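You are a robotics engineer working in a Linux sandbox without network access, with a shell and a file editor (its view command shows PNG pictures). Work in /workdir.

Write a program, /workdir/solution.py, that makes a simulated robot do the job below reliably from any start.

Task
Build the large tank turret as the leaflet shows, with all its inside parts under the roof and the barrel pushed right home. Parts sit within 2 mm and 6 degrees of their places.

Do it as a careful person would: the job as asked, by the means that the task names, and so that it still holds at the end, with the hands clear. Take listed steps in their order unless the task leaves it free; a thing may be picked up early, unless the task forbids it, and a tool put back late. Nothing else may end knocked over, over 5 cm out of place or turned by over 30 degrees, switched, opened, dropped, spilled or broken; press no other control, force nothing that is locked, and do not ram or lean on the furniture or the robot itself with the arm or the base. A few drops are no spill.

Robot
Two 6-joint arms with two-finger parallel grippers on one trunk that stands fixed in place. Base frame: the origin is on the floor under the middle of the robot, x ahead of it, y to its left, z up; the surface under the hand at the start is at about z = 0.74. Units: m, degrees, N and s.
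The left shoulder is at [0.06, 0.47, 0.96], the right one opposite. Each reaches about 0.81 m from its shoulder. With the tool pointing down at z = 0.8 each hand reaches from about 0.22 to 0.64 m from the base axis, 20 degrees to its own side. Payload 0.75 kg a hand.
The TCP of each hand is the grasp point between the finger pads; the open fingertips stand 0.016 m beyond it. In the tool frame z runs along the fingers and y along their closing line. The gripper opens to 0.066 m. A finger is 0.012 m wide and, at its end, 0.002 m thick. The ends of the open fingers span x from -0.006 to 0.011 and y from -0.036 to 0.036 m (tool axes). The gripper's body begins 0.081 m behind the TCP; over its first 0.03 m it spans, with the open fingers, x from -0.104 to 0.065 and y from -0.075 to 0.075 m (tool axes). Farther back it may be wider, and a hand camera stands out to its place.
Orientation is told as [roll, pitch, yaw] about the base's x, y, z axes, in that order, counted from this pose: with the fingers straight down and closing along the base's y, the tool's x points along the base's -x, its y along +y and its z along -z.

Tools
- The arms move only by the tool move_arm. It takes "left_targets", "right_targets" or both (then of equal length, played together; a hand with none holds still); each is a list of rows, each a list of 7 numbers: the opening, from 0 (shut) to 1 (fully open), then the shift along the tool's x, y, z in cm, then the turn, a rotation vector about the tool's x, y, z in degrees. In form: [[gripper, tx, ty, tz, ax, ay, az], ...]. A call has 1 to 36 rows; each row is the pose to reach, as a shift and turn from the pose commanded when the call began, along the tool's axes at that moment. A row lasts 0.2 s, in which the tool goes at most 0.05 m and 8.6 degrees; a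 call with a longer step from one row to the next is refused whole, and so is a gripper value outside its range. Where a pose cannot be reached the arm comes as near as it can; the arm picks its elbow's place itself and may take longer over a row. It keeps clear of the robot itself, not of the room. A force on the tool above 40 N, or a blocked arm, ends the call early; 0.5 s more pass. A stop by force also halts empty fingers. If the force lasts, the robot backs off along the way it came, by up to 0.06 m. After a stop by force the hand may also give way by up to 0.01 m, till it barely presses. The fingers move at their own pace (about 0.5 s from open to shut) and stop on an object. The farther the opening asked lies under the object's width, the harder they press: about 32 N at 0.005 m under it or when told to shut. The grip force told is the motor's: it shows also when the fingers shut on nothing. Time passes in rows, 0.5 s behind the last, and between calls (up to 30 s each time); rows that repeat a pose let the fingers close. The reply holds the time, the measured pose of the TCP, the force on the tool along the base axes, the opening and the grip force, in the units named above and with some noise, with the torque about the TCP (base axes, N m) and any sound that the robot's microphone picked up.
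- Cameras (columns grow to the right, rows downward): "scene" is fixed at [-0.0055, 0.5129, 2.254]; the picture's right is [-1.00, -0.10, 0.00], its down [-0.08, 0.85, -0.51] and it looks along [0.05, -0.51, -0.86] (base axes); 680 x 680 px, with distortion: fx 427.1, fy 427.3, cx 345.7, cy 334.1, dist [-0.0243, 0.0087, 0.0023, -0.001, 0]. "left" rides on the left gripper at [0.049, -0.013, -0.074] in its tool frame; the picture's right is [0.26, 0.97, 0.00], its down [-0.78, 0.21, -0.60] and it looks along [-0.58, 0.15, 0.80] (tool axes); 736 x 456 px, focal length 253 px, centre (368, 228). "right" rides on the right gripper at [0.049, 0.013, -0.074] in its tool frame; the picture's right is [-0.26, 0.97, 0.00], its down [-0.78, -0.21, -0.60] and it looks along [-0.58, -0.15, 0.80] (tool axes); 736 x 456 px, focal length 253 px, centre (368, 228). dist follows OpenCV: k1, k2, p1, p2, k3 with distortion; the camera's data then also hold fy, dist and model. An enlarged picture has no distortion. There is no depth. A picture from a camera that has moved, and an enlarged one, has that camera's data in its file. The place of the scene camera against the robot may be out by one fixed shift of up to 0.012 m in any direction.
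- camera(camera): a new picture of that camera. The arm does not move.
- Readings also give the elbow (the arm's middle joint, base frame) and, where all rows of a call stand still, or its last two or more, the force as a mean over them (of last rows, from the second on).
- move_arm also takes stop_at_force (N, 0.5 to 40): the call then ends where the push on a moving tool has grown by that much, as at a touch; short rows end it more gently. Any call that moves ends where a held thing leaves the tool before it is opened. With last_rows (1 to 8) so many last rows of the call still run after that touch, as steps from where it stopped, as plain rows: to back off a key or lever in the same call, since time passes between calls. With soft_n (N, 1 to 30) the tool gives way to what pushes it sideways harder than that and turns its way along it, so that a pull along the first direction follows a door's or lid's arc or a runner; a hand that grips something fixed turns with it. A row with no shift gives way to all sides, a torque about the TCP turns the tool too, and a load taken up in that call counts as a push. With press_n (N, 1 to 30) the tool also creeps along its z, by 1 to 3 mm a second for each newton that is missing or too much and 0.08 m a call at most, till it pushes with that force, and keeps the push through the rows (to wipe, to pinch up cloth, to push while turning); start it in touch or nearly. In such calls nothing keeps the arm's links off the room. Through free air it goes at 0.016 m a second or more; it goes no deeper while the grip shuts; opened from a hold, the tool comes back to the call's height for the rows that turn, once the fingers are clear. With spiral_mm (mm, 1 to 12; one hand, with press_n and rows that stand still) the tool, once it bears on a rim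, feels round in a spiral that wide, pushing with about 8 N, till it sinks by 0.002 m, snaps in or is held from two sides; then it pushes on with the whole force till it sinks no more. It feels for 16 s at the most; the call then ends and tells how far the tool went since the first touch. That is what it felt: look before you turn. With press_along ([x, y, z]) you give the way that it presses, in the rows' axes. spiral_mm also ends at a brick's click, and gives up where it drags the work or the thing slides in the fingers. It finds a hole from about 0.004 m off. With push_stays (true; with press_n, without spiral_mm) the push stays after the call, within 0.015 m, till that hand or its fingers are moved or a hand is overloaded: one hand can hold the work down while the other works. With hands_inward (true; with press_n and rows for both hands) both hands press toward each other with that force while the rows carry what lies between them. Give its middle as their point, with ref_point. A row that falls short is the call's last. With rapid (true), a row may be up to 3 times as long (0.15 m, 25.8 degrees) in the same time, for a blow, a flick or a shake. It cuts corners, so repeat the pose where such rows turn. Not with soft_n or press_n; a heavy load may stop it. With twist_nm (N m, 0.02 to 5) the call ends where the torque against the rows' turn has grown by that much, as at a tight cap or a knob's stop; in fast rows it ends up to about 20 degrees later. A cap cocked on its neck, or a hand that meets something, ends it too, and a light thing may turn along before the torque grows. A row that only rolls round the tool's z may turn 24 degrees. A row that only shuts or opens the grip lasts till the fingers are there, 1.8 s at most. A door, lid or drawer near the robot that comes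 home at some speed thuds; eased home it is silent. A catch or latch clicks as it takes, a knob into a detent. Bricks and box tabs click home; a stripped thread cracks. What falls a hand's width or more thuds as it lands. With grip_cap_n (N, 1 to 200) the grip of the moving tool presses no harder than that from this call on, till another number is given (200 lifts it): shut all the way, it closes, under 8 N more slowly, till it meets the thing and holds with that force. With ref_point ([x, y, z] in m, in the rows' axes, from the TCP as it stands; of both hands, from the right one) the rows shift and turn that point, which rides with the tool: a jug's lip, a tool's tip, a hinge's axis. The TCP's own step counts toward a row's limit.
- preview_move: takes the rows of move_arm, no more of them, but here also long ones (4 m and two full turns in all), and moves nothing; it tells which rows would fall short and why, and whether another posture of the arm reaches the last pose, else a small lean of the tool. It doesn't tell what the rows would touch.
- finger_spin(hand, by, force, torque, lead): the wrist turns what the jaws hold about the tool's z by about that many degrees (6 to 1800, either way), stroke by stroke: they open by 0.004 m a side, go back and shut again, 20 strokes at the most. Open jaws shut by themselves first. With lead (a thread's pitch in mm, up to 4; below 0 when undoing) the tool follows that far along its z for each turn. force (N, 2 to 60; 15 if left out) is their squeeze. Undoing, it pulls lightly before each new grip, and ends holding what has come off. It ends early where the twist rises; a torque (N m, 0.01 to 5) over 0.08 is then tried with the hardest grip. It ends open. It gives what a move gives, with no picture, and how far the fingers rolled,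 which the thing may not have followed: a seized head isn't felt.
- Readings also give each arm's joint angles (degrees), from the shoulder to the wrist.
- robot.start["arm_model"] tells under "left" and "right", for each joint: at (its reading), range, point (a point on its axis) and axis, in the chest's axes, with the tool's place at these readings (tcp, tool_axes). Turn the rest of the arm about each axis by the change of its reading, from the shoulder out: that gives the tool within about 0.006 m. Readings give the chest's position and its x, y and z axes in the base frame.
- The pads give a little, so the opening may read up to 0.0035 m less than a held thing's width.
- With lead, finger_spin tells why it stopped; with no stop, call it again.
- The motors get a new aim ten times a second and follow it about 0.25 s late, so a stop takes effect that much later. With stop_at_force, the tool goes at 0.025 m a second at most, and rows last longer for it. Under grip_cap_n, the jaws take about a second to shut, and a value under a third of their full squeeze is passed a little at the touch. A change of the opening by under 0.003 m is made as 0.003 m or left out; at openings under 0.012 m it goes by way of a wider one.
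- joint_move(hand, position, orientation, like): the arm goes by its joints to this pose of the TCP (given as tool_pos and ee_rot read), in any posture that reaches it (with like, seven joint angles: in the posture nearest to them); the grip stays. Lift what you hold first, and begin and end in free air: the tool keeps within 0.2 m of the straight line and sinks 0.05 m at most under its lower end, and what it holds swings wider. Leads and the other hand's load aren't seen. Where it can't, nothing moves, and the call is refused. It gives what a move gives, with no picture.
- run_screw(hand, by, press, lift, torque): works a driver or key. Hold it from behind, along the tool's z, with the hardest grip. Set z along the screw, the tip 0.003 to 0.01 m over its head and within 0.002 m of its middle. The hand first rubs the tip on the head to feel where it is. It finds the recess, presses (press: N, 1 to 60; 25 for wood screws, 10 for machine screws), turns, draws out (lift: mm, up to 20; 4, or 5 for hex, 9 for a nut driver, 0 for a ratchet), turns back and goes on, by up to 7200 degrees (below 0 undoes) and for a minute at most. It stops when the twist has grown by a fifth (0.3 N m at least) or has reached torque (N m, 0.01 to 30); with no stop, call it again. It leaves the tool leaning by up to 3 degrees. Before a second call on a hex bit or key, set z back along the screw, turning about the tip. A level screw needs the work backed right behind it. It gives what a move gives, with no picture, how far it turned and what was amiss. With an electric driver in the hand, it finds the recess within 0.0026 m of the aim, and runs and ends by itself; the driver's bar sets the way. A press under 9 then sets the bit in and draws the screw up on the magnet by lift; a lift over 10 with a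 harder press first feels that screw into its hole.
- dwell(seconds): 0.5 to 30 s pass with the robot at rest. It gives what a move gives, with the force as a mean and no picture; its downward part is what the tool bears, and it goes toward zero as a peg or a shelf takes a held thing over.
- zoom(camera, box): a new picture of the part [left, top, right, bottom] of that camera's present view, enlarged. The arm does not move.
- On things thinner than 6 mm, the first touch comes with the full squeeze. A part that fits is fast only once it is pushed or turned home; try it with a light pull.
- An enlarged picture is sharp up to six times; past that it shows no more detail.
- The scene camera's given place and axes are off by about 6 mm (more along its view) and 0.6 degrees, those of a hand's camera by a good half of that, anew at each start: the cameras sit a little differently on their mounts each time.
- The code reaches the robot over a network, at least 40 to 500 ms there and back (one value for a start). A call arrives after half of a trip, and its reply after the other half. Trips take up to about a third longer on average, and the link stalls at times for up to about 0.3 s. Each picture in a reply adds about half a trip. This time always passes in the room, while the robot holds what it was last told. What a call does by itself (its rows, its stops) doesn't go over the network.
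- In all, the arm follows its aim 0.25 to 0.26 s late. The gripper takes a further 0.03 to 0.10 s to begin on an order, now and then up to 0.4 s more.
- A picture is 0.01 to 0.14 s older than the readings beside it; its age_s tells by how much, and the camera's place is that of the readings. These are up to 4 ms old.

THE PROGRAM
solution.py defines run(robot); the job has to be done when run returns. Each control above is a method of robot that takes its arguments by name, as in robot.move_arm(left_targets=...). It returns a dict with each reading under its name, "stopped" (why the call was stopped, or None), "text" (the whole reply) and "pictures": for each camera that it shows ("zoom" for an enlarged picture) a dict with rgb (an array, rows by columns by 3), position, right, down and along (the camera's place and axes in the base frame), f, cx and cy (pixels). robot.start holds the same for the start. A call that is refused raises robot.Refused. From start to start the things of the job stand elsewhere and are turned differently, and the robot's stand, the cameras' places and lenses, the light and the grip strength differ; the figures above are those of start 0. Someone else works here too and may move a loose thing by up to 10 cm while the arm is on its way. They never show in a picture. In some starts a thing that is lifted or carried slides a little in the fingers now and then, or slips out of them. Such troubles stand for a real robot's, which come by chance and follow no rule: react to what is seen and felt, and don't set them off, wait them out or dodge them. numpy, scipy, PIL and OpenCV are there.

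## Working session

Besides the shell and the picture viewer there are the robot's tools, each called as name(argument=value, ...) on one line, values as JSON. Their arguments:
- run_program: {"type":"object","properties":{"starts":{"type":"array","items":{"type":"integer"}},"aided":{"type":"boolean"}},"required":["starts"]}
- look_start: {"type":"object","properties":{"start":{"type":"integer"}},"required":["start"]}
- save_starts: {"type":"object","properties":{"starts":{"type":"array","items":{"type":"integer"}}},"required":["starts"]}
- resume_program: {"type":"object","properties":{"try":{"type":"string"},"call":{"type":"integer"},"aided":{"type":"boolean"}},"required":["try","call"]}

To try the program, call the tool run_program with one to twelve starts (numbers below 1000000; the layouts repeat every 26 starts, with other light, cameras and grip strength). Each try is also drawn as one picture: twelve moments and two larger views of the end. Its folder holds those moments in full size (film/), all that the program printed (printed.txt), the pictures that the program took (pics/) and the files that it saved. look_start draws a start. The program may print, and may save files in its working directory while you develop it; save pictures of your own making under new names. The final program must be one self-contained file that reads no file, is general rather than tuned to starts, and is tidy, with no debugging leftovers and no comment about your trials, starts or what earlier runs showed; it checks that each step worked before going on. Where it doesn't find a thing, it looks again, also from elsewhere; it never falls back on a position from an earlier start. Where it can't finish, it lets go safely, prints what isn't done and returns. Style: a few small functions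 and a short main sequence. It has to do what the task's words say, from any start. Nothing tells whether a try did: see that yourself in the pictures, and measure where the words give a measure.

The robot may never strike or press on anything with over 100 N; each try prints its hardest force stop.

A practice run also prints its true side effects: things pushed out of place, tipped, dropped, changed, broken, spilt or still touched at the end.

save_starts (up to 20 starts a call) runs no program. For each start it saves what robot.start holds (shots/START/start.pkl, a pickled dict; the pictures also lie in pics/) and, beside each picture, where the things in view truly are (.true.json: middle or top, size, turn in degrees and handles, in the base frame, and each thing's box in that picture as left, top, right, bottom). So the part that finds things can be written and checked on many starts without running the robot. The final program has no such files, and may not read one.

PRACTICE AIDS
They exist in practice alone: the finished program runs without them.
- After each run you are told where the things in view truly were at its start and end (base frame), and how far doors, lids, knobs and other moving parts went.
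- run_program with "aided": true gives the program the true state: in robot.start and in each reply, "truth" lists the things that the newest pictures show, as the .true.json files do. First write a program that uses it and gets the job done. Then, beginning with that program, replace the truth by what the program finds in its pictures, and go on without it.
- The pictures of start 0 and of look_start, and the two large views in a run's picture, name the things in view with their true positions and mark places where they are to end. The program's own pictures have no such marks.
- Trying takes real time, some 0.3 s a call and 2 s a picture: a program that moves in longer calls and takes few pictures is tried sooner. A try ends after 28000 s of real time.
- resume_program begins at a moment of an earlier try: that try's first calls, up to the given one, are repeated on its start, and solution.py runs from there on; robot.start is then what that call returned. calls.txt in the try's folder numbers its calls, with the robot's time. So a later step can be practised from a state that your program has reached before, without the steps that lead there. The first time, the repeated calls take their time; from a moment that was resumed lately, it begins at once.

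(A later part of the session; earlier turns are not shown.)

```bash
cd /workdir && ls -la . src dev runs | head -100 && cat src/a_geom.py src/b_shapes.py
```

```text
.:
total 76
drwxr-xr-x  8 agent agent  4096 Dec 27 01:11 .
drwxr-xr-x 22 root  root   4096 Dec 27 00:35 ..
drwxr-xr-x  2 agent agent  4096 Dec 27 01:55 dev
drwxr-xr-x  2 agent agent  4096 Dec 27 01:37 pics
drwxr-xr-x 25 agent agent  4096 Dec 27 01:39 runs
drwxr-xr-x 28 agent agent  4096 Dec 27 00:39 shots
-rw-r--r--  1 agent agent 44667 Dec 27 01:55 solution.py
drwxr-xr-x  2 agent agent  4096 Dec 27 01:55 src
drwxr-xr-x  3 agent agent  4096 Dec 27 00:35 start0

dev:
total 160
drwxr-xr-x 2 agent agent  4096 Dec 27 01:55 .
drwxr-xr-x 8 agent agent  4096 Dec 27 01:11 ..
-rw-r--r-- 1 agent agent  5302 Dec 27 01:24 P.pkl
-rw-r--r-- 1 agent agent  1550 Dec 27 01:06 allcams.py
-rw-r--r-- 1 agent agent  5654 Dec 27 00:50 base.py
-rw-r--r-- 1 agent agent  4591 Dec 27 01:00 boardfit.py
-rw-r--r-- 1 agent agent  6438 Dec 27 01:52 cal.pkl
-rw-r--r-- 1 agent agent  7231 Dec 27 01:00 cams.pkl
-rw-r--r-- 1 agent agent 11895 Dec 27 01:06 cams2.pkl
-rw-r--r-- 1 agent agent  1346 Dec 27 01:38 cover.py
-rw-r--r-- 1 agent agent  2115 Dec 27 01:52 env.py
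-rw-r--r-- 1 agent agent  1098 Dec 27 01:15 fing.py
-rw-r--r-- 1 agent agent  1545 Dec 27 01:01 kin.py
-rw-r--r-- 1 agent agent  1561 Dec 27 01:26 layouts.py
-rw-r--r-- 1 agent agent  1226 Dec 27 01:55 logger.py
-rwxr-xr-x 1 agent agent   187 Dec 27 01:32 mk.sh
-rw-r--r-- 1 agent agent  1582 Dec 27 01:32 mock.py
-rw-r--r-- 1 agent agent  1102 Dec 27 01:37 plot.py
-rw-r--r-- 1 agent agent  5177 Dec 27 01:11 shapefit.py
-rw-r--r-- 1 agent agent  6773 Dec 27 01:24 shapes0.py
-rw-r--r-- 1 agent agent   670 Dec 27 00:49 sheet.py
-rw-r--r-- 1 agent agent   541 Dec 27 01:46 t_cal.py
-rw-r--r-- 1 agent agent   396 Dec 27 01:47 t_fing.py
-rw-r--r-- 1 agent agent   474 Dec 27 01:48 t_grid.py
-rw-r--r-- 1 agent agent  1640 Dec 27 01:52 t_paint.py
-rw-r--r-- 1 agent agent   936 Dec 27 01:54 t_prop.py
-rw-r--r-- 1 agent agent  1384 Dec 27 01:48 t_res.py
-rw-r--r-- 1 agent agent  2026 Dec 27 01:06 util.py
-rw-r--r-- 1 agent agent  1118 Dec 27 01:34 x_ctl.py
-rw-r--r-- 1 agent agent   206 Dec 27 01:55 x_search.py
-rw-r--r-- 1 agent agent  1236 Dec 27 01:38 x_survey.py

runs:
total 100
drwxr-xr-x 25 agent agent 4096 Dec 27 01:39 .
drwxr-xr-x  8 agent agent 4096 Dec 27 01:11 ..
drwxr-xr-x  4 agent agent 4096 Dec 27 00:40 003_start0
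drwxr-xr-x  4 agent agent 4096 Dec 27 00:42 004_start0
drwxr-xr-x  4 agent agent 4096 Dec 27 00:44 005_start0
drwxr-xr-x  4 agent agent 4096 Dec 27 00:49 006_start10
drwxr-xr-x  4 agent agent 4096 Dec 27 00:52 007_start10
drwxr-xr-x  4 agent agent 4096 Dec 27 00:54 008_start10
drwxr-xr-x  4 agent agent 4096 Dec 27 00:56 009_start10
drwxr-xr-x  4 agent agent 4096 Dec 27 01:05 010_start10
drwxr-xr-x  4 agent agent 4096 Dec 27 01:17 011_start1
drwxr-xr-x  4 agent agent 4096 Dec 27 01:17 011_start2
drwxr-xr-x  4 agent agent 4096 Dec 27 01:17 011_start4
drwxr-xr-x  4 agent agent 4096 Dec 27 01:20 012_start1
drwxr-xr-x  4 agent agent 4096 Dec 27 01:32 013_start3
drwxr-xr-x  4 agent agent 4096 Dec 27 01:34 014_start3
drwxr-xr-x  4 agent agent 4096 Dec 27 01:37 015_start3
drwxr-xr-x  4 agent agent 4096 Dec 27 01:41 016_start1
drwxr-xr-x  4 agent agent 4096 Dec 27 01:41 016_start13
drwxr-xr-x  4 agent agent 4096 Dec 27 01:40 016_start19
drwxr-xr-x  4 agent agent 4096 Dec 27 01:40 016_start2
drwxr-xr-x  4 agent agent 4096 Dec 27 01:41 016_start22
drwxr-xr-x  4 agent agent 4096 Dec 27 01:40 016_start25
drwxr-xr-x  4 agent agent 4096 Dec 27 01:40 016_start5
drwxr-xr-x  4 agent agent 4096 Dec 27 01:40 016_start6

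src:
total 68
drwxr-xr-x 2 agent agent  4096 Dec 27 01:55 .
drwxr-xr-x 8 agent agent  4096 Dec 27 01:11 ..
-rw-r--r-- 1 agent agent  4664 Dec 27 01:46 a_geom.py
-rw-r--r-- 1 agent agent  8591 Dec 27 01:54 b_shapes.py
-rw-r--r-- 1 agent agent 12477 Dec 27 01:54 c_vision.py
-rw-r--r-- 1 agent agent  9130 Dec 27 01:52 d_arm.py
-rw-r--r-- 1 agent agent  5522 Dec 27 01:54 e_scene.py
-rw-r--r-- 1 agent agent  2851 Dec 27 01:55 f_bench.py
"""Builds the large tank turret of the leaflet with two arms and their hand cameras.

Lengths are in millimetres, angles in degrees, and poses are 4 x 4 matrices in the base frame.
"""
import copy
import itertools

import cv2
import numpy as np
from scipy.optimize import least_squares
from scipy.spatial import cKDTree
from scipy.spatial.transform import Rotation

# ---------------------------------------------------------------- poses and meshes

X, Y, Z = np.eye(3)
inv = np.linalg.inv
norm = np.linalg.norm


class Trouble(Exception):
    """A step did not work out."""


def unit(v):
    return v / np.maximum(norm(v, axis=-1, keepdims=True), 1e-9)


def pose(axes=np.eye(3), place=(0, 0, 0)):
    T = np.eye(4)
    T[:3, :3], T[:3, 3] = axes, place
    return T


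def shift(x=0, y=0, z=0):
    return pose(place=(x, y, z))


def turn(axis, degrees=1):
    return pose(Rotation.from_rotvec(np.multiply(axis, degrees), degrees=True).as_matrix())


def motion(x):
    """The pose with rotation vector x[:3] and shift x[3:]."""
    return shift(*x[3:]) @ turn(x[:3])


def rotation_vector(T):
    return Rotation.from_matrix(T[:3, :3]).as_rotvec(degrees=True)


def apply(T, points):
    return points @ T[:3, :3].T + T[:3, 3]


def lathe(profile, paint, at=np.eye(4), sides=24):
    """A turned body; its (radius, height) profile runs outward, upward and inward."""
    a = np.radians(np.arange(sides) * 360 / sides)
    return apply(at, np.array([np.c_[r * np.cos(a), r * np.sin(a), np.full(sides, z)] for r, z in profile])), paint


def prism(outline, profile, paint):
    """A body over a convex outline; its profile holds (outset, height), with outset None for the middle."""
    outline = np.array(outline, float)
    after = unit(np.roll(outline, -1, 0) - outline) @ [[0, -1], [1, 0]]
    before = np.roll(after, 1, 0)
    mitre = (after + before) / (1 + (after * before).sum(1))[:, None]
    rings = [0 * outline + outline.mean(0) if d is None else outline + d * mitre for d, _ in profile]
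    return np.array([np.c_[ring, np.full(len(ring), z)] for ring, (_, z) in zip(rings, profile)]), paint


def oblong(x0, x1, y0, y1):
    return [(x0, y0), (x1, y0), (x1, y1), (x0, y1)]


def box(x0, x1, y0, y1, z0, z1, paint, at=np.eye(4)):
    rings, _ = prism(oblong(x0, x1, y0, y1), [(None, z0), (0, z0), (0, z1), (None, z1)], paint)
    return apply(at, rings), paint


class Mesh:
    """Painted four-cornered faces and the edges between them, made of bodies given as stacks of rings."""

    def __init__(self, *bodies):
        faces, paints, edges, sides = [], [], [], []
        for rings, paint in bodies:
            ahead = np.roll(rings, -1, 1)
            bands, n = len(rings) - 1, rings.shape[1]
            index = len(paints) + np.arange(bands * n).reshape(bands, n)
            faces.append(np.stack([rings[:-1], ahead[:-1], ahead[1:], rings[1:]], 2).reshape(-1, 4, 3))
            paints += list(np.repeat(np.broadcast_to(paint, bands), n))
            for end, axis in ((ahead[:-1], 0), (rings[1:], 1)):
                edges.append(np.stack([rings[:-1], end], 2).reshape(-1, 2, 3))
                sides.append(np.c_[index.ravel(), np.roll(index, 1, axis).ravel()])
        self.faces, self.paints = np.concatenate(faces), np.array(paints)
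        self.edges, self.sides = np.concatenate(edges), np.concatenate(sides)
        self.normals = unit(np.cross(self.faces[:, 2] - self.faces[:, 0], self.faces[:, 3] - self.faces[:, 1]))
        a, b = self.sides.T
        self.marked = ((self.normals[a] * self.normals[b]).sum(1) < .8) | (self.paints[a] != self.paints[b])
        self.corners = np.unique(self.faces.reshape(-1, 3).round(2), axis=0)
        self.middle = (self.corners.min(0) + self.corners.max(0)) / 2
        self.radius = norm(self.corners - self.middle, axis=1).max()


def first_hit(faces, rays):
    """Depth and index of the face that each ray from the origin meets first; index -1 for none."""
    normals = np.cross(faces[:, 2] - faces[:, 0], faces[:, 3] - faces[:, 1])
    offsets = (normals * faces[:, 0]).sum(1)
    front = np.flatnonzero(offsets < 0)
    walls = np.cross(faces[front], np.roll(faces[front], -1, 1)).astype('f4')
    rays = rays.astype('f4')
    inside = np.ones((len(rays), len(front)), bool)
    for k in range(4):
        inside &= rays @ walls[:, k].T <= 1e-4
    ray, face = np.nonzero(inside)
    face = front[face]
    reach = offsets[face] / np.minimum((rays[ray] * normals[face]).sum(1), -1e-9)
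    order = np.argsort(-reach)
    depth, index = np.full(len(rays), np.inf), np.full(len(rays), -1)
    depth[ray[order]], index[ray[order]] = reach[order], face[order]
    return depth, index


# ---------------------------------------------------------------- the kit, the board and the hand

GREEN, BROWN, BRASS, RED, BLACK, GREY, WHITE, STEEL, WOOD, BLUE = range(10)
ALONG_X, ALONG_Y, DOWN = turn(Y, 90), turn(X, -90), turn(Y, 180)
TABLE, BOARD_TOP, BOARD_HALF, GRID = 740, 748, np.array([150, 400]), 50
RIM = [(87.5, 25.1), (78.5, 38.5), (61.5, 50.2), (34.8, 59.4), (-1.1, 61.5), (-31.8, 55.4), (-59.2, 47.2),
       (-78.6, 36.5), (-87.5, 19.1)]
RIM += [(x, -y) for x, y in RIM[::-1]]
RACK_AT, RADIO_AT, BREECH_AT, PEGS_AT = (-54.3, 0), (28, 36.4), (41.4, 0), [(-14, 30), (-14, -30)]
CUPOLA_AT, HATCH_AT = (-2.2, 27.1), (5.8, -27.9)


def rod(radius, z0, z1, paint, at=np.eye(4), sides=12):
    return lathe([(0, z0), (radius, z0), (radius, z1), (0, z1)], paint, at, sides)


def frame(x, y, a, b):
    return prism(oblong(x - a, x + a, y - b, y + b), [(.3, 4), (2.1, 4), (2.1, 10.5), (1.8, 10.5), (.3, 8.5), (.3, 4)], GREY)


def ring(at, inner, outer):
    return lathe([(inner, 3), (outer, 3), (outer, 6), (inner + 1, 6), (inner, 5), (inner, 3)], GREEN, shift(*at))


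SHELL = Mesh(
    prism(RIM, [(None, 0), (2.4, 0), (5.6, 10), (4.7, 20), (2.4, 35), (0, 50), (-3.3, 50), (1.4, 20), (-3.7, 4), (None, 4)],
          [GREEN] * 6 + [WHITE] * 3),
    frame(*RACK_AT, 13, 28), frame(*RADIO_AT, 15, 8), frame(*BREECH_AT, 20, 10),
    *[lathe([(0, 4), (3, 4), (3, 14.7), (1.8, 16), (0, 16)], GREY, shift(*at), 12) for at in PEGS_AT],
    box(88, 94.5, -24, 24, 0, 46.5, GREEN), box(94.5, 103, -24, 24, 0, 6.5, GREEN),
    *[box(94.5, 100.5, y, y + 3.7, 6.5, 39, GREEN) for y in (-24, 20.3)],
    *[box(100.5, 103, y, y + 11, 6.5, 39, GREEN) for y in (-24, 13)])
ROOF = Mesh(
    prism(RIM, [(None, -6), (-5.2, -6), (-3.2, 0), (0, 0), (0, 3), (None, 3)], [GREY] * 2 + [GREEN] * 3),
    ring(CUPOLA_AT, 18.3, 23), ring(HATCH_AT, 13.3, 17.3),
    *[lathe([(0, 3), (11, 3), (11, 13.5), (10, 15.3), (6, 17.1), (0, 17.7)], GREEN, shift(x), 16) for x in (-46.2, -69.3)],
    *[rod(4.5, 3, 6.4, GREEN, shift(53.2, y)) for y in (-24, 24)])
RADIO = Mesh(box(-15, 15, -8, 8, 0, 27, BLACK), box(-12, 12, -5, 5, 27, 27.1, WHITE),
             *[rod(2.4, 27.1, 27.4, RED, shift(x), 8) for x in (-7.5, 0, 7.5)])
RACK = Mesh(box(-13, 13, -28, 28, 0, 10, WHITE), *[box(-12.9, 12.9, y - 1.5, y + 1.5, 10, 30, WHITE) for y in (-18, 18)],
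            *[rod(4, -28, 28, BRASS, shift(x, 0, z) @ ALONG_Y) for x in (-8.6, 0, 8.6) for z in (15, 24.5)])
SEAT = Mesh(lathe([(0, 10), (3, 10), (3, 1.5), (4.5, 0), (8, 0), (8, 14), (9.2, 14), (11, 15.8), (11, 24.2), (9.2, 26), (0, 26)],
                  [GREY] * 5 + [BROWN] * 5))
BREECH = Mesh(box(-20, 20, -10, 10, 0, 21.7, BLACK), box(-33.6, -5, -12, 12, 12.6, 37, STEEL),
              box(-26.5, -12, -7, 7, 37, 37.1, BLACK), rod(8, -5, 38, GREY, shift(z=28) @ ALONG_X, 24))
CUPOLA = Mesh(lathe([(15, -6), (16.8, -6), (18, -4.7), (18, 0), (23, 0), (23, 16), (16.3, 16), (15, 14.7), (15, 0), (15, -6)],
                    [GREY] * 3 + [GREEN] * 5 + [GREY], sides=30),
              *[box(22, 23.4, -4, 4, 9, 11, BLACK, turn(Z, a)) for a in range(0, 360, 60)])
WIDE_HATCH = Mesh(lathe([(0, -6), (13.5, -6), (14.7, -4.7), (14.7, 0), (21, 0), (21, 2), (6.5, 3.6), (6.5, 10), (6.5, 12),
                         (6.5, 13.5), (5, 15), (0, 15)], [GREY] * 3 + [GREEN] * 4 + [BLACK] + [GREEN] * 3))
SMALL_HATCH = Mesh(lathe([(0, -6), (11.8, -6), (13, -4.7), (13, 0), (17, 0), (17, 2), (16, 3), (0, 3)], [GREY] * 3 + [GREEN] * 4),
                   box(-9.3, 9.3, -2.5, 2.5, 3, 12.8, GREY))
MANTLET = Mesh(box(0, 5, -20, 20, 0, 38, GREEN),
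               lathe([(0, 5), (11, 5), (11, 31.5), (6.3, 31.5), (4.65, 30), (4.65, 7), (0, 7)], GREEN, shift(z=19) @ ALONG_X))
BARREL = Mesh(lathe([(0, -25), (3.3, -25), (4.5, -23.8), (4.5, 0), (6.6, 0), (4.3, 205), (4.8, 205), (4.8, 212), (0, 212)],
                    [STEEL] * 3 + [GREEN] * 5, sides=16))
FINGERTIP = 16.5
FINGER = [(-55, -32, 29, 5, 25), (-42, -25, 25, 5, 25), (-26, -16.7, 16.8, 4, 19.3), (FINGERTIP, -1.4, 8.4, 0, 1.9)]


def fingers(opening, sections=FINGER):
    """Both fingers in the tool frame, from sections (z, back, front, inner face, outer face)."""
    bodies = []
    for side in (1, -1):
        rings = [np.c_[oblong(x0, x1, *sorted(side * (opening / 2 + np.array([y0, y1])))), [z] * 4]
                 for z, x0, x1, y0, y1 in sections]
        bodies.append((np.array([0 * rings[0] + rings[0].mean(0), *rings, 0 * rings[0] + rings[-1].mean(0)]), BLACK))
    return Mesh(*bodies)


# Fixed on the board, in its frame: the cradle's four blocks, the mantlet's stand, the barrel's rests and the label.
FITTINGS = [(-24, -11, 29, 69, 9), (121, 134, 29, 69, 9), (35, 75, 144, 158, 9), (35, 75, -62, -48, 9), (-66, -14, -131, -114, 14),
            (-49, -30, -151, -137, 14), (-125, -99, -103, -87, 18), (-125, -99, -239, -223, 18), (-149, -131, 214, 378, 0)]
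LEANS, ROUND = (0, 8, -8, 16, -16, 25, -25, 34, -34, 43, -43, 52, -52), range(0, 360, 20)
FLIPS = LEANS + tuple(sign * a for a in (65, 90, 115, 135, 180) for sign in (1, -1))


def grips(width, at, past, headings=(0, 180), leans=LEANS):
    """Tool poses that hold a part round the origin of `at`, with the fingertips that far past it."""
    return [(at @ turn(Z, heading) @ turn(Y, -lean) @ DOWN @ shift(-3.5, 0, past - FINGERTIP), width)
            for heading in headings for lean in leans]


class Part:
    """A thing of the kit: its place in the turret, how it may lie and be held, and where it is now."""

    def __init__(self, name, mesh, place, turns, sink, holds, ups=()):
        self.name, self.mesh, self.place, self.turns, self.sink = name, mesh, place, turns, sink
        self.grips, self.widths = map(np.array, zip(*holds))
        self.rests = [pose(Rotation.align_vectors([Z], [up])[0].as_matrix()) for up in unit(np.array(ups or [Z], float))]
        self.colours = {'shell': [GREEN, WHITE], 'rack': [BRASS, WHITE], 'radio': [BLACK, RED, WHITE], 'seat': [BROWN, GREY], 'breech': [BLACK, GREY, WHITE]}.get(name, [GREEN])
        self.pose, self.seated = None, False

    def places(self):
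        return [self.place @ turn(Z, a) for a in np.arange(0, 360, 360 / self.turns)]


def kit():
    """The parts in the leaflet's order. `turns` counts the ways round that a part fits, `sink` is how deep it goes in."""
    wall = [g for side in (1, -1) for g in grips(3.3, shift(-1, 61 * side, 40) @ turn(X, 9 * side), 10, leans=LEANS[:11])]
    bridge = shift(2.2, -2.7, 3) @ turn(Z, 8.3)
    upside_down = [Z, (1, 0, -1.3), (0, 1, -1.5)]
    return [
        Part('shell', SHELL, np.eye(4), 1, 0, wall),
        Part('rack', RACK, shift(*RACK_AT, 4), 2, 6.5,
             grips(25.5, shift(z=24), 6, (90, 270)) + grips(56, shift(z=18), 6, leans=FLIPS), [Z, X, Y, -Z]),
        Part('radio', RADIO, shift(*RADIO_AT, 4), 2, 6.5,
             grips(16, shift(z=20), 5, leans=FLIPS) + grips(30, shift(z=20), 5, (90, 270), FLIPS), [Z, X, Y, -Z]),
        *[Part('seat', SEAT, shift(*at, 4), 36, 12, grips(22, shift(z=20), 6, ROUND, FLIPS), [Z, (1, 0, .19), -Z]) for at in PEGS_AT],
        Part('breech', BREECH, shift(*BREECH_AT, 4), 1, 6.5,
             grips(24, shift(-14, 0, 29), 7) + grips(37, shift(-12, 0, 18.5) @ turn(X, 90), 5)
             + grips(37, shift(-12, 0, 18.5) @ turn(X, -90), 5)
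             + [g for a in range(-180, 180, 20) for g in grips(16, shift(28, 0, 28) @ turn(X, a), 5, leans=(0, 20, -20))], [Z, Y, -Y, -Z]),
        Part('mantlet', MANTLET, shift(95, 0, 6.5), 1, 32,
             grips(22, shift(21, 0, 19), 6, leans=FLIPS)
             + [g for a in (-90, -45, 45, 90) for g in grips(22, shift(21, 0, 19) @ turn(X, a), 6, leans=(0, 20, -20))],
             [(-.285, 0, 1), Z, X, Y, -Y, (-.285, 0, -1)]),
        Part('roof', ROOF, shift(z=50), 1, 6, grips(24.5, bridge, 6, leans=LEANS[:9]) + grips(22, shift(-46.2, 0, 10), 5.5, leans=LEANS[:11])),
        Part('small hatch', SMALL_HATCH, shift(*HATCH_AT, 56), 2, 6,
             grips(5, shift(z=9), 4) + grips(18.6, shift(z=9), 4, (90, 270)) + grips(34, shift(z=1), 3, range(0, 360, 45), FLIPS[7:]), upside_down),
        Part('cupola', CUPOLA, shift(*CUPOLA_AT, 56), 6, 6, grips(46, shift(z=9), 6, range(0, 360, 30), FLIPS), [Z, -Z, X]),
        Part('wide hatch', WIDE_HATCH, shift(*CUPOLA_AT, 72), 36, 6,
             grips(13, shift(z=10), 4.5, ROUND) + grips(42, shift(z=1), 3, (0, 180), FLIPS[7:]), upside_down[:2]),
        Part('barrel', BARREL, shift(126.5, 0, 25.5) @ ALONG_X, 36, 25,
             [g for a in range(-40, 41, 10) for g in grips(12.3, shift(z=45) @ turn(Z, a) @ turn(Y, -90), 4, leans=LEANS[:9])], [-X])]
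```

```bash
cd /workdir && cat src/c_vision.py src/d_arm.py
```

```text
# ---------------------------------------------------------------- seeing

BOARD_BLUE = np.array([68, 100, 137])
# For each paint: redness, blueness and brightness (as in Picture.colours), and how far each may be off.
PAINTS = np.array([[-.2, -.8, 4.3, .17, .3, .65], [.8, -.55, 4.25, .2, .25, .6], [.52, -1.7, 4.6, .3, .65, .7],
                   [1.4, -.4, 4.4, .5, .3, .6], [0, 0, 3.55, .27, .35, .5], [-.05, 0, 4.1, .25, .35, .6], [.06, -.2, 4.9, .17, .25, .6],
                   [0, 0, 4.6, .4, .5, .9], [.44, -.8, 4.9, .12, .2, .45], [-.82, .7, 4.6, .2, .2, .5], [0, 0, 0, 99, 99, 99]], 'f4')


def likeness(colours, paints):
    table = PAINTS[paints]
    return 1 / (1 + (((colours - table[..., :3]) / table[..., 3:]) ** 2).sum(-1) ** 2 / 6)


def sample(image, uv):
    flat = (uv - .5).astype('f4').reshape(-1, uv.shape[-2], 2)
    found = cv2.remap(image, flat, None, cv2.INTER_LINEAR, borderMode=cv2.BORDER_REPLICATE)
    return found.reshape(uv.shape[:-1] + image.shape[2:])


class Picture:
    """A picture of a hand's camera, with the readings of that arm."""

    def __init__(self, arm, data):
        self.arm, self.rgb, self.opening = arm, data['rgb'], arm.opening
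        self.focus, self.centre = data['f'], np.array([data['cx'], data['cy']])
        self.readings = arm.inverse(camera_pose(data) @ inv(arm.told_mount))
        self.locate()

    def locate(self):
        """Works out where the camera was, and which pixels the fingers leave clear."""
        self.tool = self.arm.forward(self.readings + self.arm.offsets)
        self.camera = self.tool @ self.arm.mount
        self.view, self.blurred = inv(self.camera), {}
        self.clear = np.ones(self.rgb.shape[:2], 'u1')
        corners = fingers(self.opening).corners
        for side in (1, -1):
            finger = np.vstack([corners[corners[:, 1] * side > 0], [-20, side * (self.opening / 2 + 40), -60]])
            self.cover(apply(self.tool, finger), 1, self.clear)
        self.clear[[0, 1, -2, -1]] = self.clear[:, [0, 1, -2, -1]] = 0

    def cover(self, points, margin, image, value=0):
        """Paints over the convex hull of some points, and a margin round it."""
        hull = cv2.convexHull(self.project(points).astype('i4'))
        cv2.fillConvexPoly(image, hull, value)
        cv2.polylines(image, [hull], True, value, min(int(2 * margin * self.scale(points.mean(0))) + 1, 99))

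    def project(self, points):
        seen = apply(self.view, points)
        return seen[..., :2] / np.maximum(seen[..., 2:], 3) * self.focus + self.centre

    def scale(self, point):
        """Pixels to the millimetre at a point."""
        return self.focus / max(apply(self.view, point)[2], 3)

    def rays(self, uv):
        return np.c_[(uv - self.centre) / self.focus, np.ones(len(uv))]

    def colours(self, blur):
        """Redness, blueness and brightness on log scales."""
        blur = 2 ** round(np.log2(max(blur, 1)))
        if blur not in self.blurred:
            logs = np.log(cv2.GaussianBlur(self.rgb * self.arm.balance.astype('f4'), (0, 0), .8 * blur) + 10)
            self.blurred[blur] = logs @ np.array([[2.5, 0, 0], [-2.5, -2.5, 1], [0, 2.5, 0]], 'f4')
        return self.blurred[blur]

    def contour(self, mesh, T, count, others=()):
        """Points on the visible edges of a mesh: their places, normals in the picture, paints on both sides, spacing."""
        faces, edges = apply(self.view @ T, mesh.faces), apply(T, mesh.edges)
        a, b = (((mesh.normals @ (self.view @ T)[:3, :3].T) * faces[:, 0]).sum(1) < 0)[mesh.sides.T]
        edges = edges[(a != b) | (a & mesh.marked)]
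        ends = np.cumsum(norm(edges[:, 1] - edges[:, 0], axis=1))
        along = (np.arange(count) + .5) * ends[-1] / count
        index = np.searchsorted(ends, along)
        tangents = unit(edges[index, 1] - edges[index, 0])
        points = edges[index, 1] - tangents * (ends[index] - along)[:, None]
        uv, depth = self.project(points), apply(self.view, points)[:, 2]
        run = self.project(points + .1 * tangents) - uv
        normals = unit(run) @ [[0, 1], [-1, 0]]
        keep = (sample(self.clear, uv) > 0) & (depth > 10) & (norm(run, axis=1) * depth > .04 * self.focus)
        points, uv, normals, depth = points[keep], uv[keep], normals[keep], depth[keep]
        faces = np.concatenate([faces] + [apply(self.view @ P, other.faces) for other, P in others])
        paints = np.concatenate([mesh.paints] + [other.paints for other, _ in others] + [[-1]])
        reach, hit = first_hit(faces, self.rays(np.r_[uv + .1 * normals, uv - .1 * normals]))
        keep = reach.reshape(2, -1).max(0) > depth - .7
        return points[keep], normals[keep], paints[hit].reshape(2, -1)[:, keep], ends[-1] / count

    def edginess(self, uv, normals, paints, width):
        """Contrast across edges supposed at these pixels, and how well the colours on both sides suit them."""
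        image = self.colours(width / 1.5)
        a, b = sample(image, uv + width * normals), sample(image, uv - width * normals)
        return norm(a - b, axis=-1), (.15 + .85 * likeness(a, paints[0])) * (.15 + .85 * likeness(b, paints[1]))

    def edges_near(self, points, normals, paints, reach):
        """Offsets (mm) and strengths of the edges within reach of contour points, along their normals."""
        scale = self.focus / apply(self.view, points)[:, 2]
        steps = np.linspace(-reach, reach, 25)[:, None]
        uv = self.project(points) + (steps * scale)[..., None] * normals
        contrast, suits = self.edginess(uv, normals, paints, max(1.5, reach * np.median(scale) / 6))
        a, b, c = contrast[:-2], contrast[1:-1], contrast[2:]
        offsets = steps[1:-1] + reach / 24 * np.clip((a - c) / np.minimum(a - 2 * b + c, -1e-6), -1, 1)
        peaks = (b >= a) & (b > c) & (sample(self.clear, uv[1:-1]) > 0)
        return offsets, peaks * b ** 2 / (b ** 2 + .03) * suits[1:-1]


def fit(mesh, T, pictures, freedom, reaches=(5, 2.5, 1.5), others=(), count=500):
    """Moves a mesh onto the edges in pictures, within its freedom (degrees about and mm along the base axes).

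    Returns the pose and the share of the visible contour that was found there."""
    pivot, start, x, score = shift(*apply(T, mesh.middle)), T, np.zeros(6), 0
    for reach in reaches:
        found = []
        for picture in pictures:
            points, normals, paints, spacing = picture.contour(mesh, T, count, others)
            if len(points) > 8:
                seen = apply(picture.view, points)
                push = np.c_[normals, -(normals * seen[:, :2]).sum(1) / seen[:, 2]] @ picture.view[:3, :3]
                J = np.c_[np.radians(np.cross(points - apply(T, mesh.middle), push)), push]
                grain = np.maximum(1, 2.5 * seen[:, 2] / picture.focus)
                offsets, strengths = picture.edges_near(points, normals, paints, reach)
                lengths = np.where(paints[0] == paints[1], .4, 1) * spacing / grain ** 2
                found.append((J, offsets.T + (J @ x)[:, None], strengths.T, lengths))
        if not found:
            return T, 0
        J, offsets, strengths, lengths = map(np.concatenate, zip(*found))
        for spread in np.geomspace(reach / 2, reach / 5, 8):
            pulls = strengths * np.exp(-.5 * ((offsets - (J @ x)[:, None]) / spread) ** 2)
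            pulls *= (lengths / (pulls.sum(1) + .1))[:, None]
            x = np.linalg.solve(J.T * pulls.sum(1) @ J + np.diag(1 / np.square(freedom)), J.T @ (pulls * offsets).sum(1))
        T = pivot @ motion(x) @ inv(pivot) @ start
        score = np.average((strengths * np.exp(-((offsets - (J @ x)[:, None]) / .8) ** 2)).max(1), weights=lengths)
    return T, score


def slide(mesh, T, picture, shifts, width, others=(), count=150):
    """The best of some shifts of a pose, judged by edges of the given coarseness (mm), and its score."""
    points, normals, paints, _ = picture.contour(mesh, T, count, others)
    if len(points) < 8:
        return T, 0
    uv = picture.project(points + shifts[:, None])
    contrast, suits = picture.edginess(uv, normals, paints, max(1.5, width * picture.scale(points.mean(0))))
    scores = np.average(contrast / (contrast + .4) * suits, 1, np.where(paints[0] == paints[1], .4, 1))
    return shift(*shifts[scores.argmax()]) @ T, scores.max()


def lattice(reach, step, axes=(X, Y)):
    steps = np.arange(-(reach // step), reach // step + 1) * step
    return np.array(list(itertools.product(steps, repeat=len(axes)))) @ np.array(axes)


def find_mount(arm, pictures):
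    """Sets where the camera sits on the hand, from the outline of the fingers."""
    tips = fingers(arm.opening, FINGER[-2:])
    tips.marked[:] = False
    tips.sides[(tips.edges[..., 2] < 0).all(1)] = 0
    picture = copy.copy(pictures[0])
    picture.rgb, picture.blurred = np.sort([p.rgb for p in pictures], 0)[-2], {}
    picture.clear = np.ones_like(picture.clear)
    T = picture.tool
    for reach, step in ((15, 1.5), (4, .8)):
        T, _ = slide(tips, T, picture, lattice(reach, step, (X, Y, Z)), step / 1.5)
    T, score = fit(tips, T, [picture], [.1, .1, .1, 9, 9, 9])
    if score < .3:
        raise Trouble(f'the {arm.side} camera does not show the fingers')
    arm.mount = inv(T) @ picture.camera
    return score


def blue_of(picture):
    colours = picture.colours(1)
    return ((colours[..., 1] - colours[..., 0] > .75) & (colours[..., 0] < -.3) & (colours[..., 2] > 3.7)) * picture.clear


def board_marks(picture):
    """Rays to points of the board's outline and to points of its printed grid."""
    blue, colours = cv2.morphologyEx(blue_of(picture), cv2.MORPH_OPEN, np.ones((3, 3))), picture.colours(1)
    warmth = colours[..., 0] - colours[..., 1]
    wood = ((warmth > .7) & (colours[..., 0] > .2) & (colours[..., 2] > 4.3)).astype('u1')
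    rim = (np.abs(warmth + .15) < .55) * cv2.dilate(blue, np.ones((5, 5))) * cv2.dilate(wood, np.ones((5, 5))) * picture.clear
    grey = colours[..., 2] + colours[..., 0] / 5
    ridge = (grey - cv2.GaussianBlur(grey, (0, 0), 2.5)) * cv2.erode(blue, np.ones((9, 9)))
    lines = ridge > max(np.quantile(ridge, 1 - .06 * blue.mean()), .005)
    return [picture.rays(np.argwhere(mask)[::step, ::-1] + .5) for mask, step in ((rim, 3), (lines, 4))]


def on_plane(camera, rays, height=0):
    rays = rays @ camera[:3, :3].T
    return camera[:2, 3] + rays[:, :2] * (camera[2, 3] - height) / np.maximum(-rays[:, 2:], .05)


def calibrate(arms, pictures):
    """Finds each camera's mount and colour cast, the errors of the joint readings, and the pose of the board."""
    for arm in arms:
        own = [p for p in pictures if p.arm is arm]
        arm.balance = BOARD_BLUE / np.median(np.concatenate([p.rgb[blue_of(p) > 0] for p in own]), 0)
        find_mount(arm, own)
    for picture in pictures:
        picture.locate()
    marks = [board_marks(p) for p in pictures]
    ground = lattice(700, 10).reshape(141, 141, 3) + [400, 0, BOARD_TOP]
    votes = sum(sample((2. * blue_of(p) - 1) * p.clear, p.project(ground)) * (unit(p.camera[:3, 3] - ground)[..., 2] > .5) for p in pictures)
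    guess = shift(*ground.reshape(-1, 3)[cv2.blur(np.sign(votes), tuple(BOARD_HALF[::-1] // 5 + 1)).argmax()])
    doubt = np.r_[np.tile([3] * 6 + [.4] * 3 + [.4] * 3, 2), 10, 50, 50, .5]

    def unpack(x):
        return guess @ motion([0, 0, *x[24:]]), {arm: (y[:6], motion(y[6:]) @ arm.mount) for arm, y in zip(arms, x[:24].reshape(2, 12))}

    def misses(x, spread, grid):
        board, errors = unpack(x)
        out = [x / doubt]
        for picture, (rim, lines) in zip(pictures, marks):
            offsets, mount = errors[picture.arm]
            camera = inv(board) @ picture.arm.forward(picture.readings + offsets) @ mount
            miss = (np.abs(on_plane(camera, rim)) - BOARD_HALF).max(1)
            if grid:
                off = (on_plane(camera, lines) + GRID / 2) % GRID - GRID / 2
                miss = np.r_[miss[::4], off[np.arange(len(off)), np.abs(off).argmin(1)]]
            out.append(.5 * miss / np.hypot(miss, spread))
        return np.concatenate(out)

    x = np.zeros(len(doubt))
    for stage in ((30, False), (10, False), (3, False), (3, True), (1.2, True)):
        x = least_squares(misses, x, x_scale=doubt, args=stage, max_nfev=12, ftol=1e-4).x
    board, errors = unpack(x)
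    for arm in arms:
        arm.offsets, arm.mount = errors[arm]
        arm.read(arm.reply)
    for picture in pictures:
        picture.locate()
    return board


# ---------------------------------------------------------------- the arms

JOINT_LOW, JOINT_HIGH = np.array([-165, -95, 22, -140, 15, -168]), np.array([165, 67, 165, 140, 122, 168])
UPPER_ARM, FOREARM, WRIST, FULL_OPEN = np.array([60, 0, 300]), 300, 200, 66
SAG = np.array([0, -1.15, -.55, 0, 0, 0])
FRICTION, JERK = np.array([.24, .75, .38, .2, .17, .27]), np.array([.1, .09, .15, .13, .15, .15])


def between(A, B, share):
    """The pose that lies this share of the straight way from A to B."""
    step = inv(A) @ B
    return A @ motion(share * np.r_[rotation_vector(step), step[:3, 3]])


def gap(A, B, lever=100):
    """How far two poses are apart, a turn being counted at the end of a lever."""
    step = inv(A) @ B
    return norm(step[:3, 3]) + lever * np.radians(norm(rotation_vector(step)))


class Arm:
    """One arm, moved so as to make up for the sag and the friction of its joints."""

    def __init__(self, robot, side):
        self.robot, self.side, self.sign = robot, side, 1 if side == 'left' else -1
        self.shoulder = np.array([60, 470 * self.sign, 960])
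        self.offsets, self.sag, self.play = np.zeros(6), SAG.copy(), np.ones(6)
        self.grip, self.balance = FULL_OPEN, np.ones(3)
        self.read(robot.start)
        self.command = self.reading
        self.told_mount = inv(self.reading) @ camera_pose(robot.start['pictures'][side])
        self.mount = self.told_mount

    def forward(self, q):
        elbow = shift(*self.shoulder) @ turn(Z, q[0]) @ turn(Y, q[1]) @ shift(*UPPER_ARM) @ turn(Y, q[2])
        return elbow @ shift(z=FOREARM) @ pose(Rotation.from_euler('ZYZ', q[3:], degrees=True).as_matrix()) @ shift(z=WRIST)

    def inverse(self, T):
        """Joint angles for one pose or a stack of poses; beyond its reach the arm is stretched."""
        w = T[..., :3, 3] - WRIST * T[..., :3, 2] - self.shoulder
        upper, crank = norm(UPPER_ARM), np.arctan2(UPPER_ARM[0], UPPER_ARM[2])
        bend = np.arccos(np.clip(((w * w).sum(-1) - upper ** 2 - FOREARM ** 2) / (2 * upper * FOREARM), -1, 1))
        lift = np.arctan2(norm(w[..., :2], axis=-1), w[..., 2]) - np.arctan2(FOREARM * np.sin(bend), upper + FOREARM * np.cos(bend))
        swing = np.arctan2(w[..., 1], w[..., 0])
        R = np.swapaxes(Rotation.from_euler('ZY', np.stack([swing, lift + bend], -1)).as_matrix(), -1, -2) @ T[..., :3, :3]
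        wrist = np.arctan2(R[..., 1, 2], R[..., 0, 2]), np.arccos(np.clip(R[..., 2, 2], -1, 1)), np.arctan2(R[..., 2, 1], -R[..., 2, 0])
        return np.degrees(np.stack([swing, lift - crank, bend + crank, *wrist], -1))

    def spare(self, T):
        """Degrees that the tightest joint has left at these poses."""
        q = self.inverse(T) - self.offsets
        return np.minimum(q - JOINT_LOW, JOINT_HIGH - q).min(-1)

    def read(self, reply):
        angles, place = reply[self.side + '_ee_rot'], reply[self.side + '_tool_pos']
        self.reading = pose(Rotation.from_euler('xyz', angles, degrees=True).as_matrix(), 1000 * np.array(place)) @ DOWN
        self.joints = self.inverse(self.reading) + self.offsets
        self.tool = self.forward(self.joints)
        self.opening = 1000 * reply[self.side + '_opening']
        self.reply = reply

    def send(self, joint_rows):
        """Commands true joint angles, row by row, in steps that the robot takes."""
        poses = [self.command]
        for q in joint_rows:
            A, B = poses[-1], self.forward(q - self.offsets + self.sag * self.load(q))
            n = int(max(norm(B[:3, 3] - A[:3, 3]) / 48, norm(rotation_vector(inv(A) @ B)) / 8.3)) + 1
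            poses += [between(A, B, k / n) for k in range(1, n + 1)]
        for k in range(1, len(poses), 36):
            steps = inv(self.command) @ np.array(poses[k:k + 36])
            rows = [[self.grip / FULL_OPEN, *S[:3, 3] / 10, *rotation_vector(S)] for S in steps]
            self.read(self.robot.move_arm(**{self.side + '_targets': np.array(rows).tolist()}))
            self.command = self.command @ steps[-1]
            if self.reply['stopped']:
                self.command = self.reading
                raise Trouble(f"the {self.side} arm was stopped: {self.reply['stopped']}")

    def load(self, q):
        """How the shoulder's load, and with it its sag and friction, grows with the reach."""
        return np.array([1, norm(self.forward(q)[:2, 3] - self.shoulder[:2]) / 480, 1, 1, 1, 1])

    def follow(self, path, learn=True):
        """Goes through joint angles, leading each joint against its friction, and ends with no pull on them."""
        path = np.array(path)
        ways = np.clip(np.diff(np.vstack([self.joints, path]), axis=0) / .01, -1, 1)
        rows = [q + self.load(q) * FRICTION * self.play * way for q, way in zip(path, ways)]
        self.send(rows + rows[-1:] * 2 + [path[-1]])
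        if learn:
            miss = np.clip(path[-1] - self.joints, -1, 1) * np.abs(ways[-1])
            self.sag += miss * [.1, .4, .3, .1, .15, .1]
            self.play = np.clip(self.play + .06 * miss * ways[-1] / FRICTION, .5, 1.6)

    def glide(self, T, step=10, learn=True):
        """Goes straight to a pose, by that many millimetres a row."""
        n = int(gap(self.tool, T) / step) + 1
        self.follow(self.inverse(np.array([between(self.tool, T, k / n) for k in range(1, n + 1)])), learn)

    def settle(self, T, within=.6, weights=(.6, .6, .6, 1, 1, .5)):
        """Nudges the tool to a pose. Joints stick and jerk, so only those move that do more good than harm."""
        def miss(q):
            P = self.forward(q)
            return np.r_[rotation_vector(P @ inv(T)), P[:3, 3] - T[:3, 3]] * weights

        for _ in range(10):
            now = miss(self.joints)
            if norm(now) < within:
                return True
            J = np.array([miss(self.joints + .1 * e) - now for e in np.eye(6)]).T / .1
            options = []
            for moving in list(itertools.product((0, 1), repeat=6))[1:]:
                step = np.linalg.lstsq(J * moving, -now, rcond=None)[0]
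                options.append((norm(now + J @ step) ** 2 + norm(J * moving * JERK) ** 2, step))
            step = min(options, key=lambda option: option[0])[1]
            self.follow(np.linspace(self.joints, self.joints + step, int(np.abs(step).max() / .3) + 3)[1:])
        return False

    def travel(self, T, ceiling=900):
        """Goes up, across by the joints, and down to a pose."""
        a, b = self.joints, self.inverse(T)
        z0, z1 = self.tool[2, 3], T[2, 3]
        top = max(min(ceiling, max(z0, z1) + gap(self.tool, T) / 3), min(z0, z1))
        over = [self.forward(q) for q in np.linspace(a, b, int(np.abs(b - a).max() / 4) + 2)]
        over = [shift(z=max(top - P[2, 3], 0)) @ P for P in over]
        self.follow(self.inverse(np.array(over[:-1] + [between(over[-2], T, s) for s in (.4, .7, .9, 1)])))

    def jump(self, T):
        """Goes to a pose high above the table, which makes the commanded pose known."""
        angles = Rotation.from_matrix((T @ DOWN)[:3, :3]).as_euler('xyz', degrees=True)
        q = self.inverse(T) * [-self.sign, 1, 1, -self.sign, 1, -self.sign]
        self.read(self.robot.joint_move(hand=self.side, position=(T[:3, 3] / 1000).tolist(), orientation=angles.tolist(),
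                                        like=np.insert(q, 2, 0).tolist()))
        self.command = T

    def look(self, point=None, size=0):
        """A picture, enlarged round a point if one is given."""
        if point is None:
            return Picture(self, self.robot.camera(camera=self.side)['pictures'][self.side])
        data = self.robot.start['pictures'][self.side]
        seen, whole = apply(inv(self.tool @ self.mount), point), np.array(data['rgb'].shape[1::-1])
        half = whole / 2 * np.clip(2 * size * data['f'] / seen[2] / whole[1], 1 / 6, 1)
        middle = np.clip(seen[:2] / seen[2] * data['f'] + [data['cx'], data['cy']], half, whole - half)
        window = np.r_[middle - half, middle + half].round().astype(int).tolist()
        return Picture(self, self.robot.zoom(camera=self.side, box=window)['pictures']['zoom'])

    def viewpoint(self, point, distance=220):
        """A pose from which the camera sees a point clear of the fingers, from as steeply above as the arm can."""
        heading = np.degrees(np.arctan2(*(point - self.shoulder)[1::-1]))
        aim = apply(self.mount, distance * unit(np.array([0, -.45, 1])))
        poses = np.array([shift(*point) @ hand(0, 0, 0, heading, lean) @ shift(*-aim) for lean in range(0, 55, 5)])
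        return poses[np.argmax(np.minimum(self.spare(poses), 8))]

        self.grip = float(np.clip(opening, 0, FULL_OPEN))
        self.send([self.joints] * 4)


def camera_pose(data):
    return pose(Rotation.from_matrix(np.array([data['right'], data['down'], data['along']]).T).as_matrix(), 1000 * np.array(data['position']))


def hand(x, y, z, heading=0, lean=0, roll=0):
    """The tool pointing down, turned to a heading, its tip leaning ahead and to the left."""
    return shift(x, y, z) @ turn(Z, heading) @ turn(Y, -lean) @ turn(X, roll) @ DOWN
```

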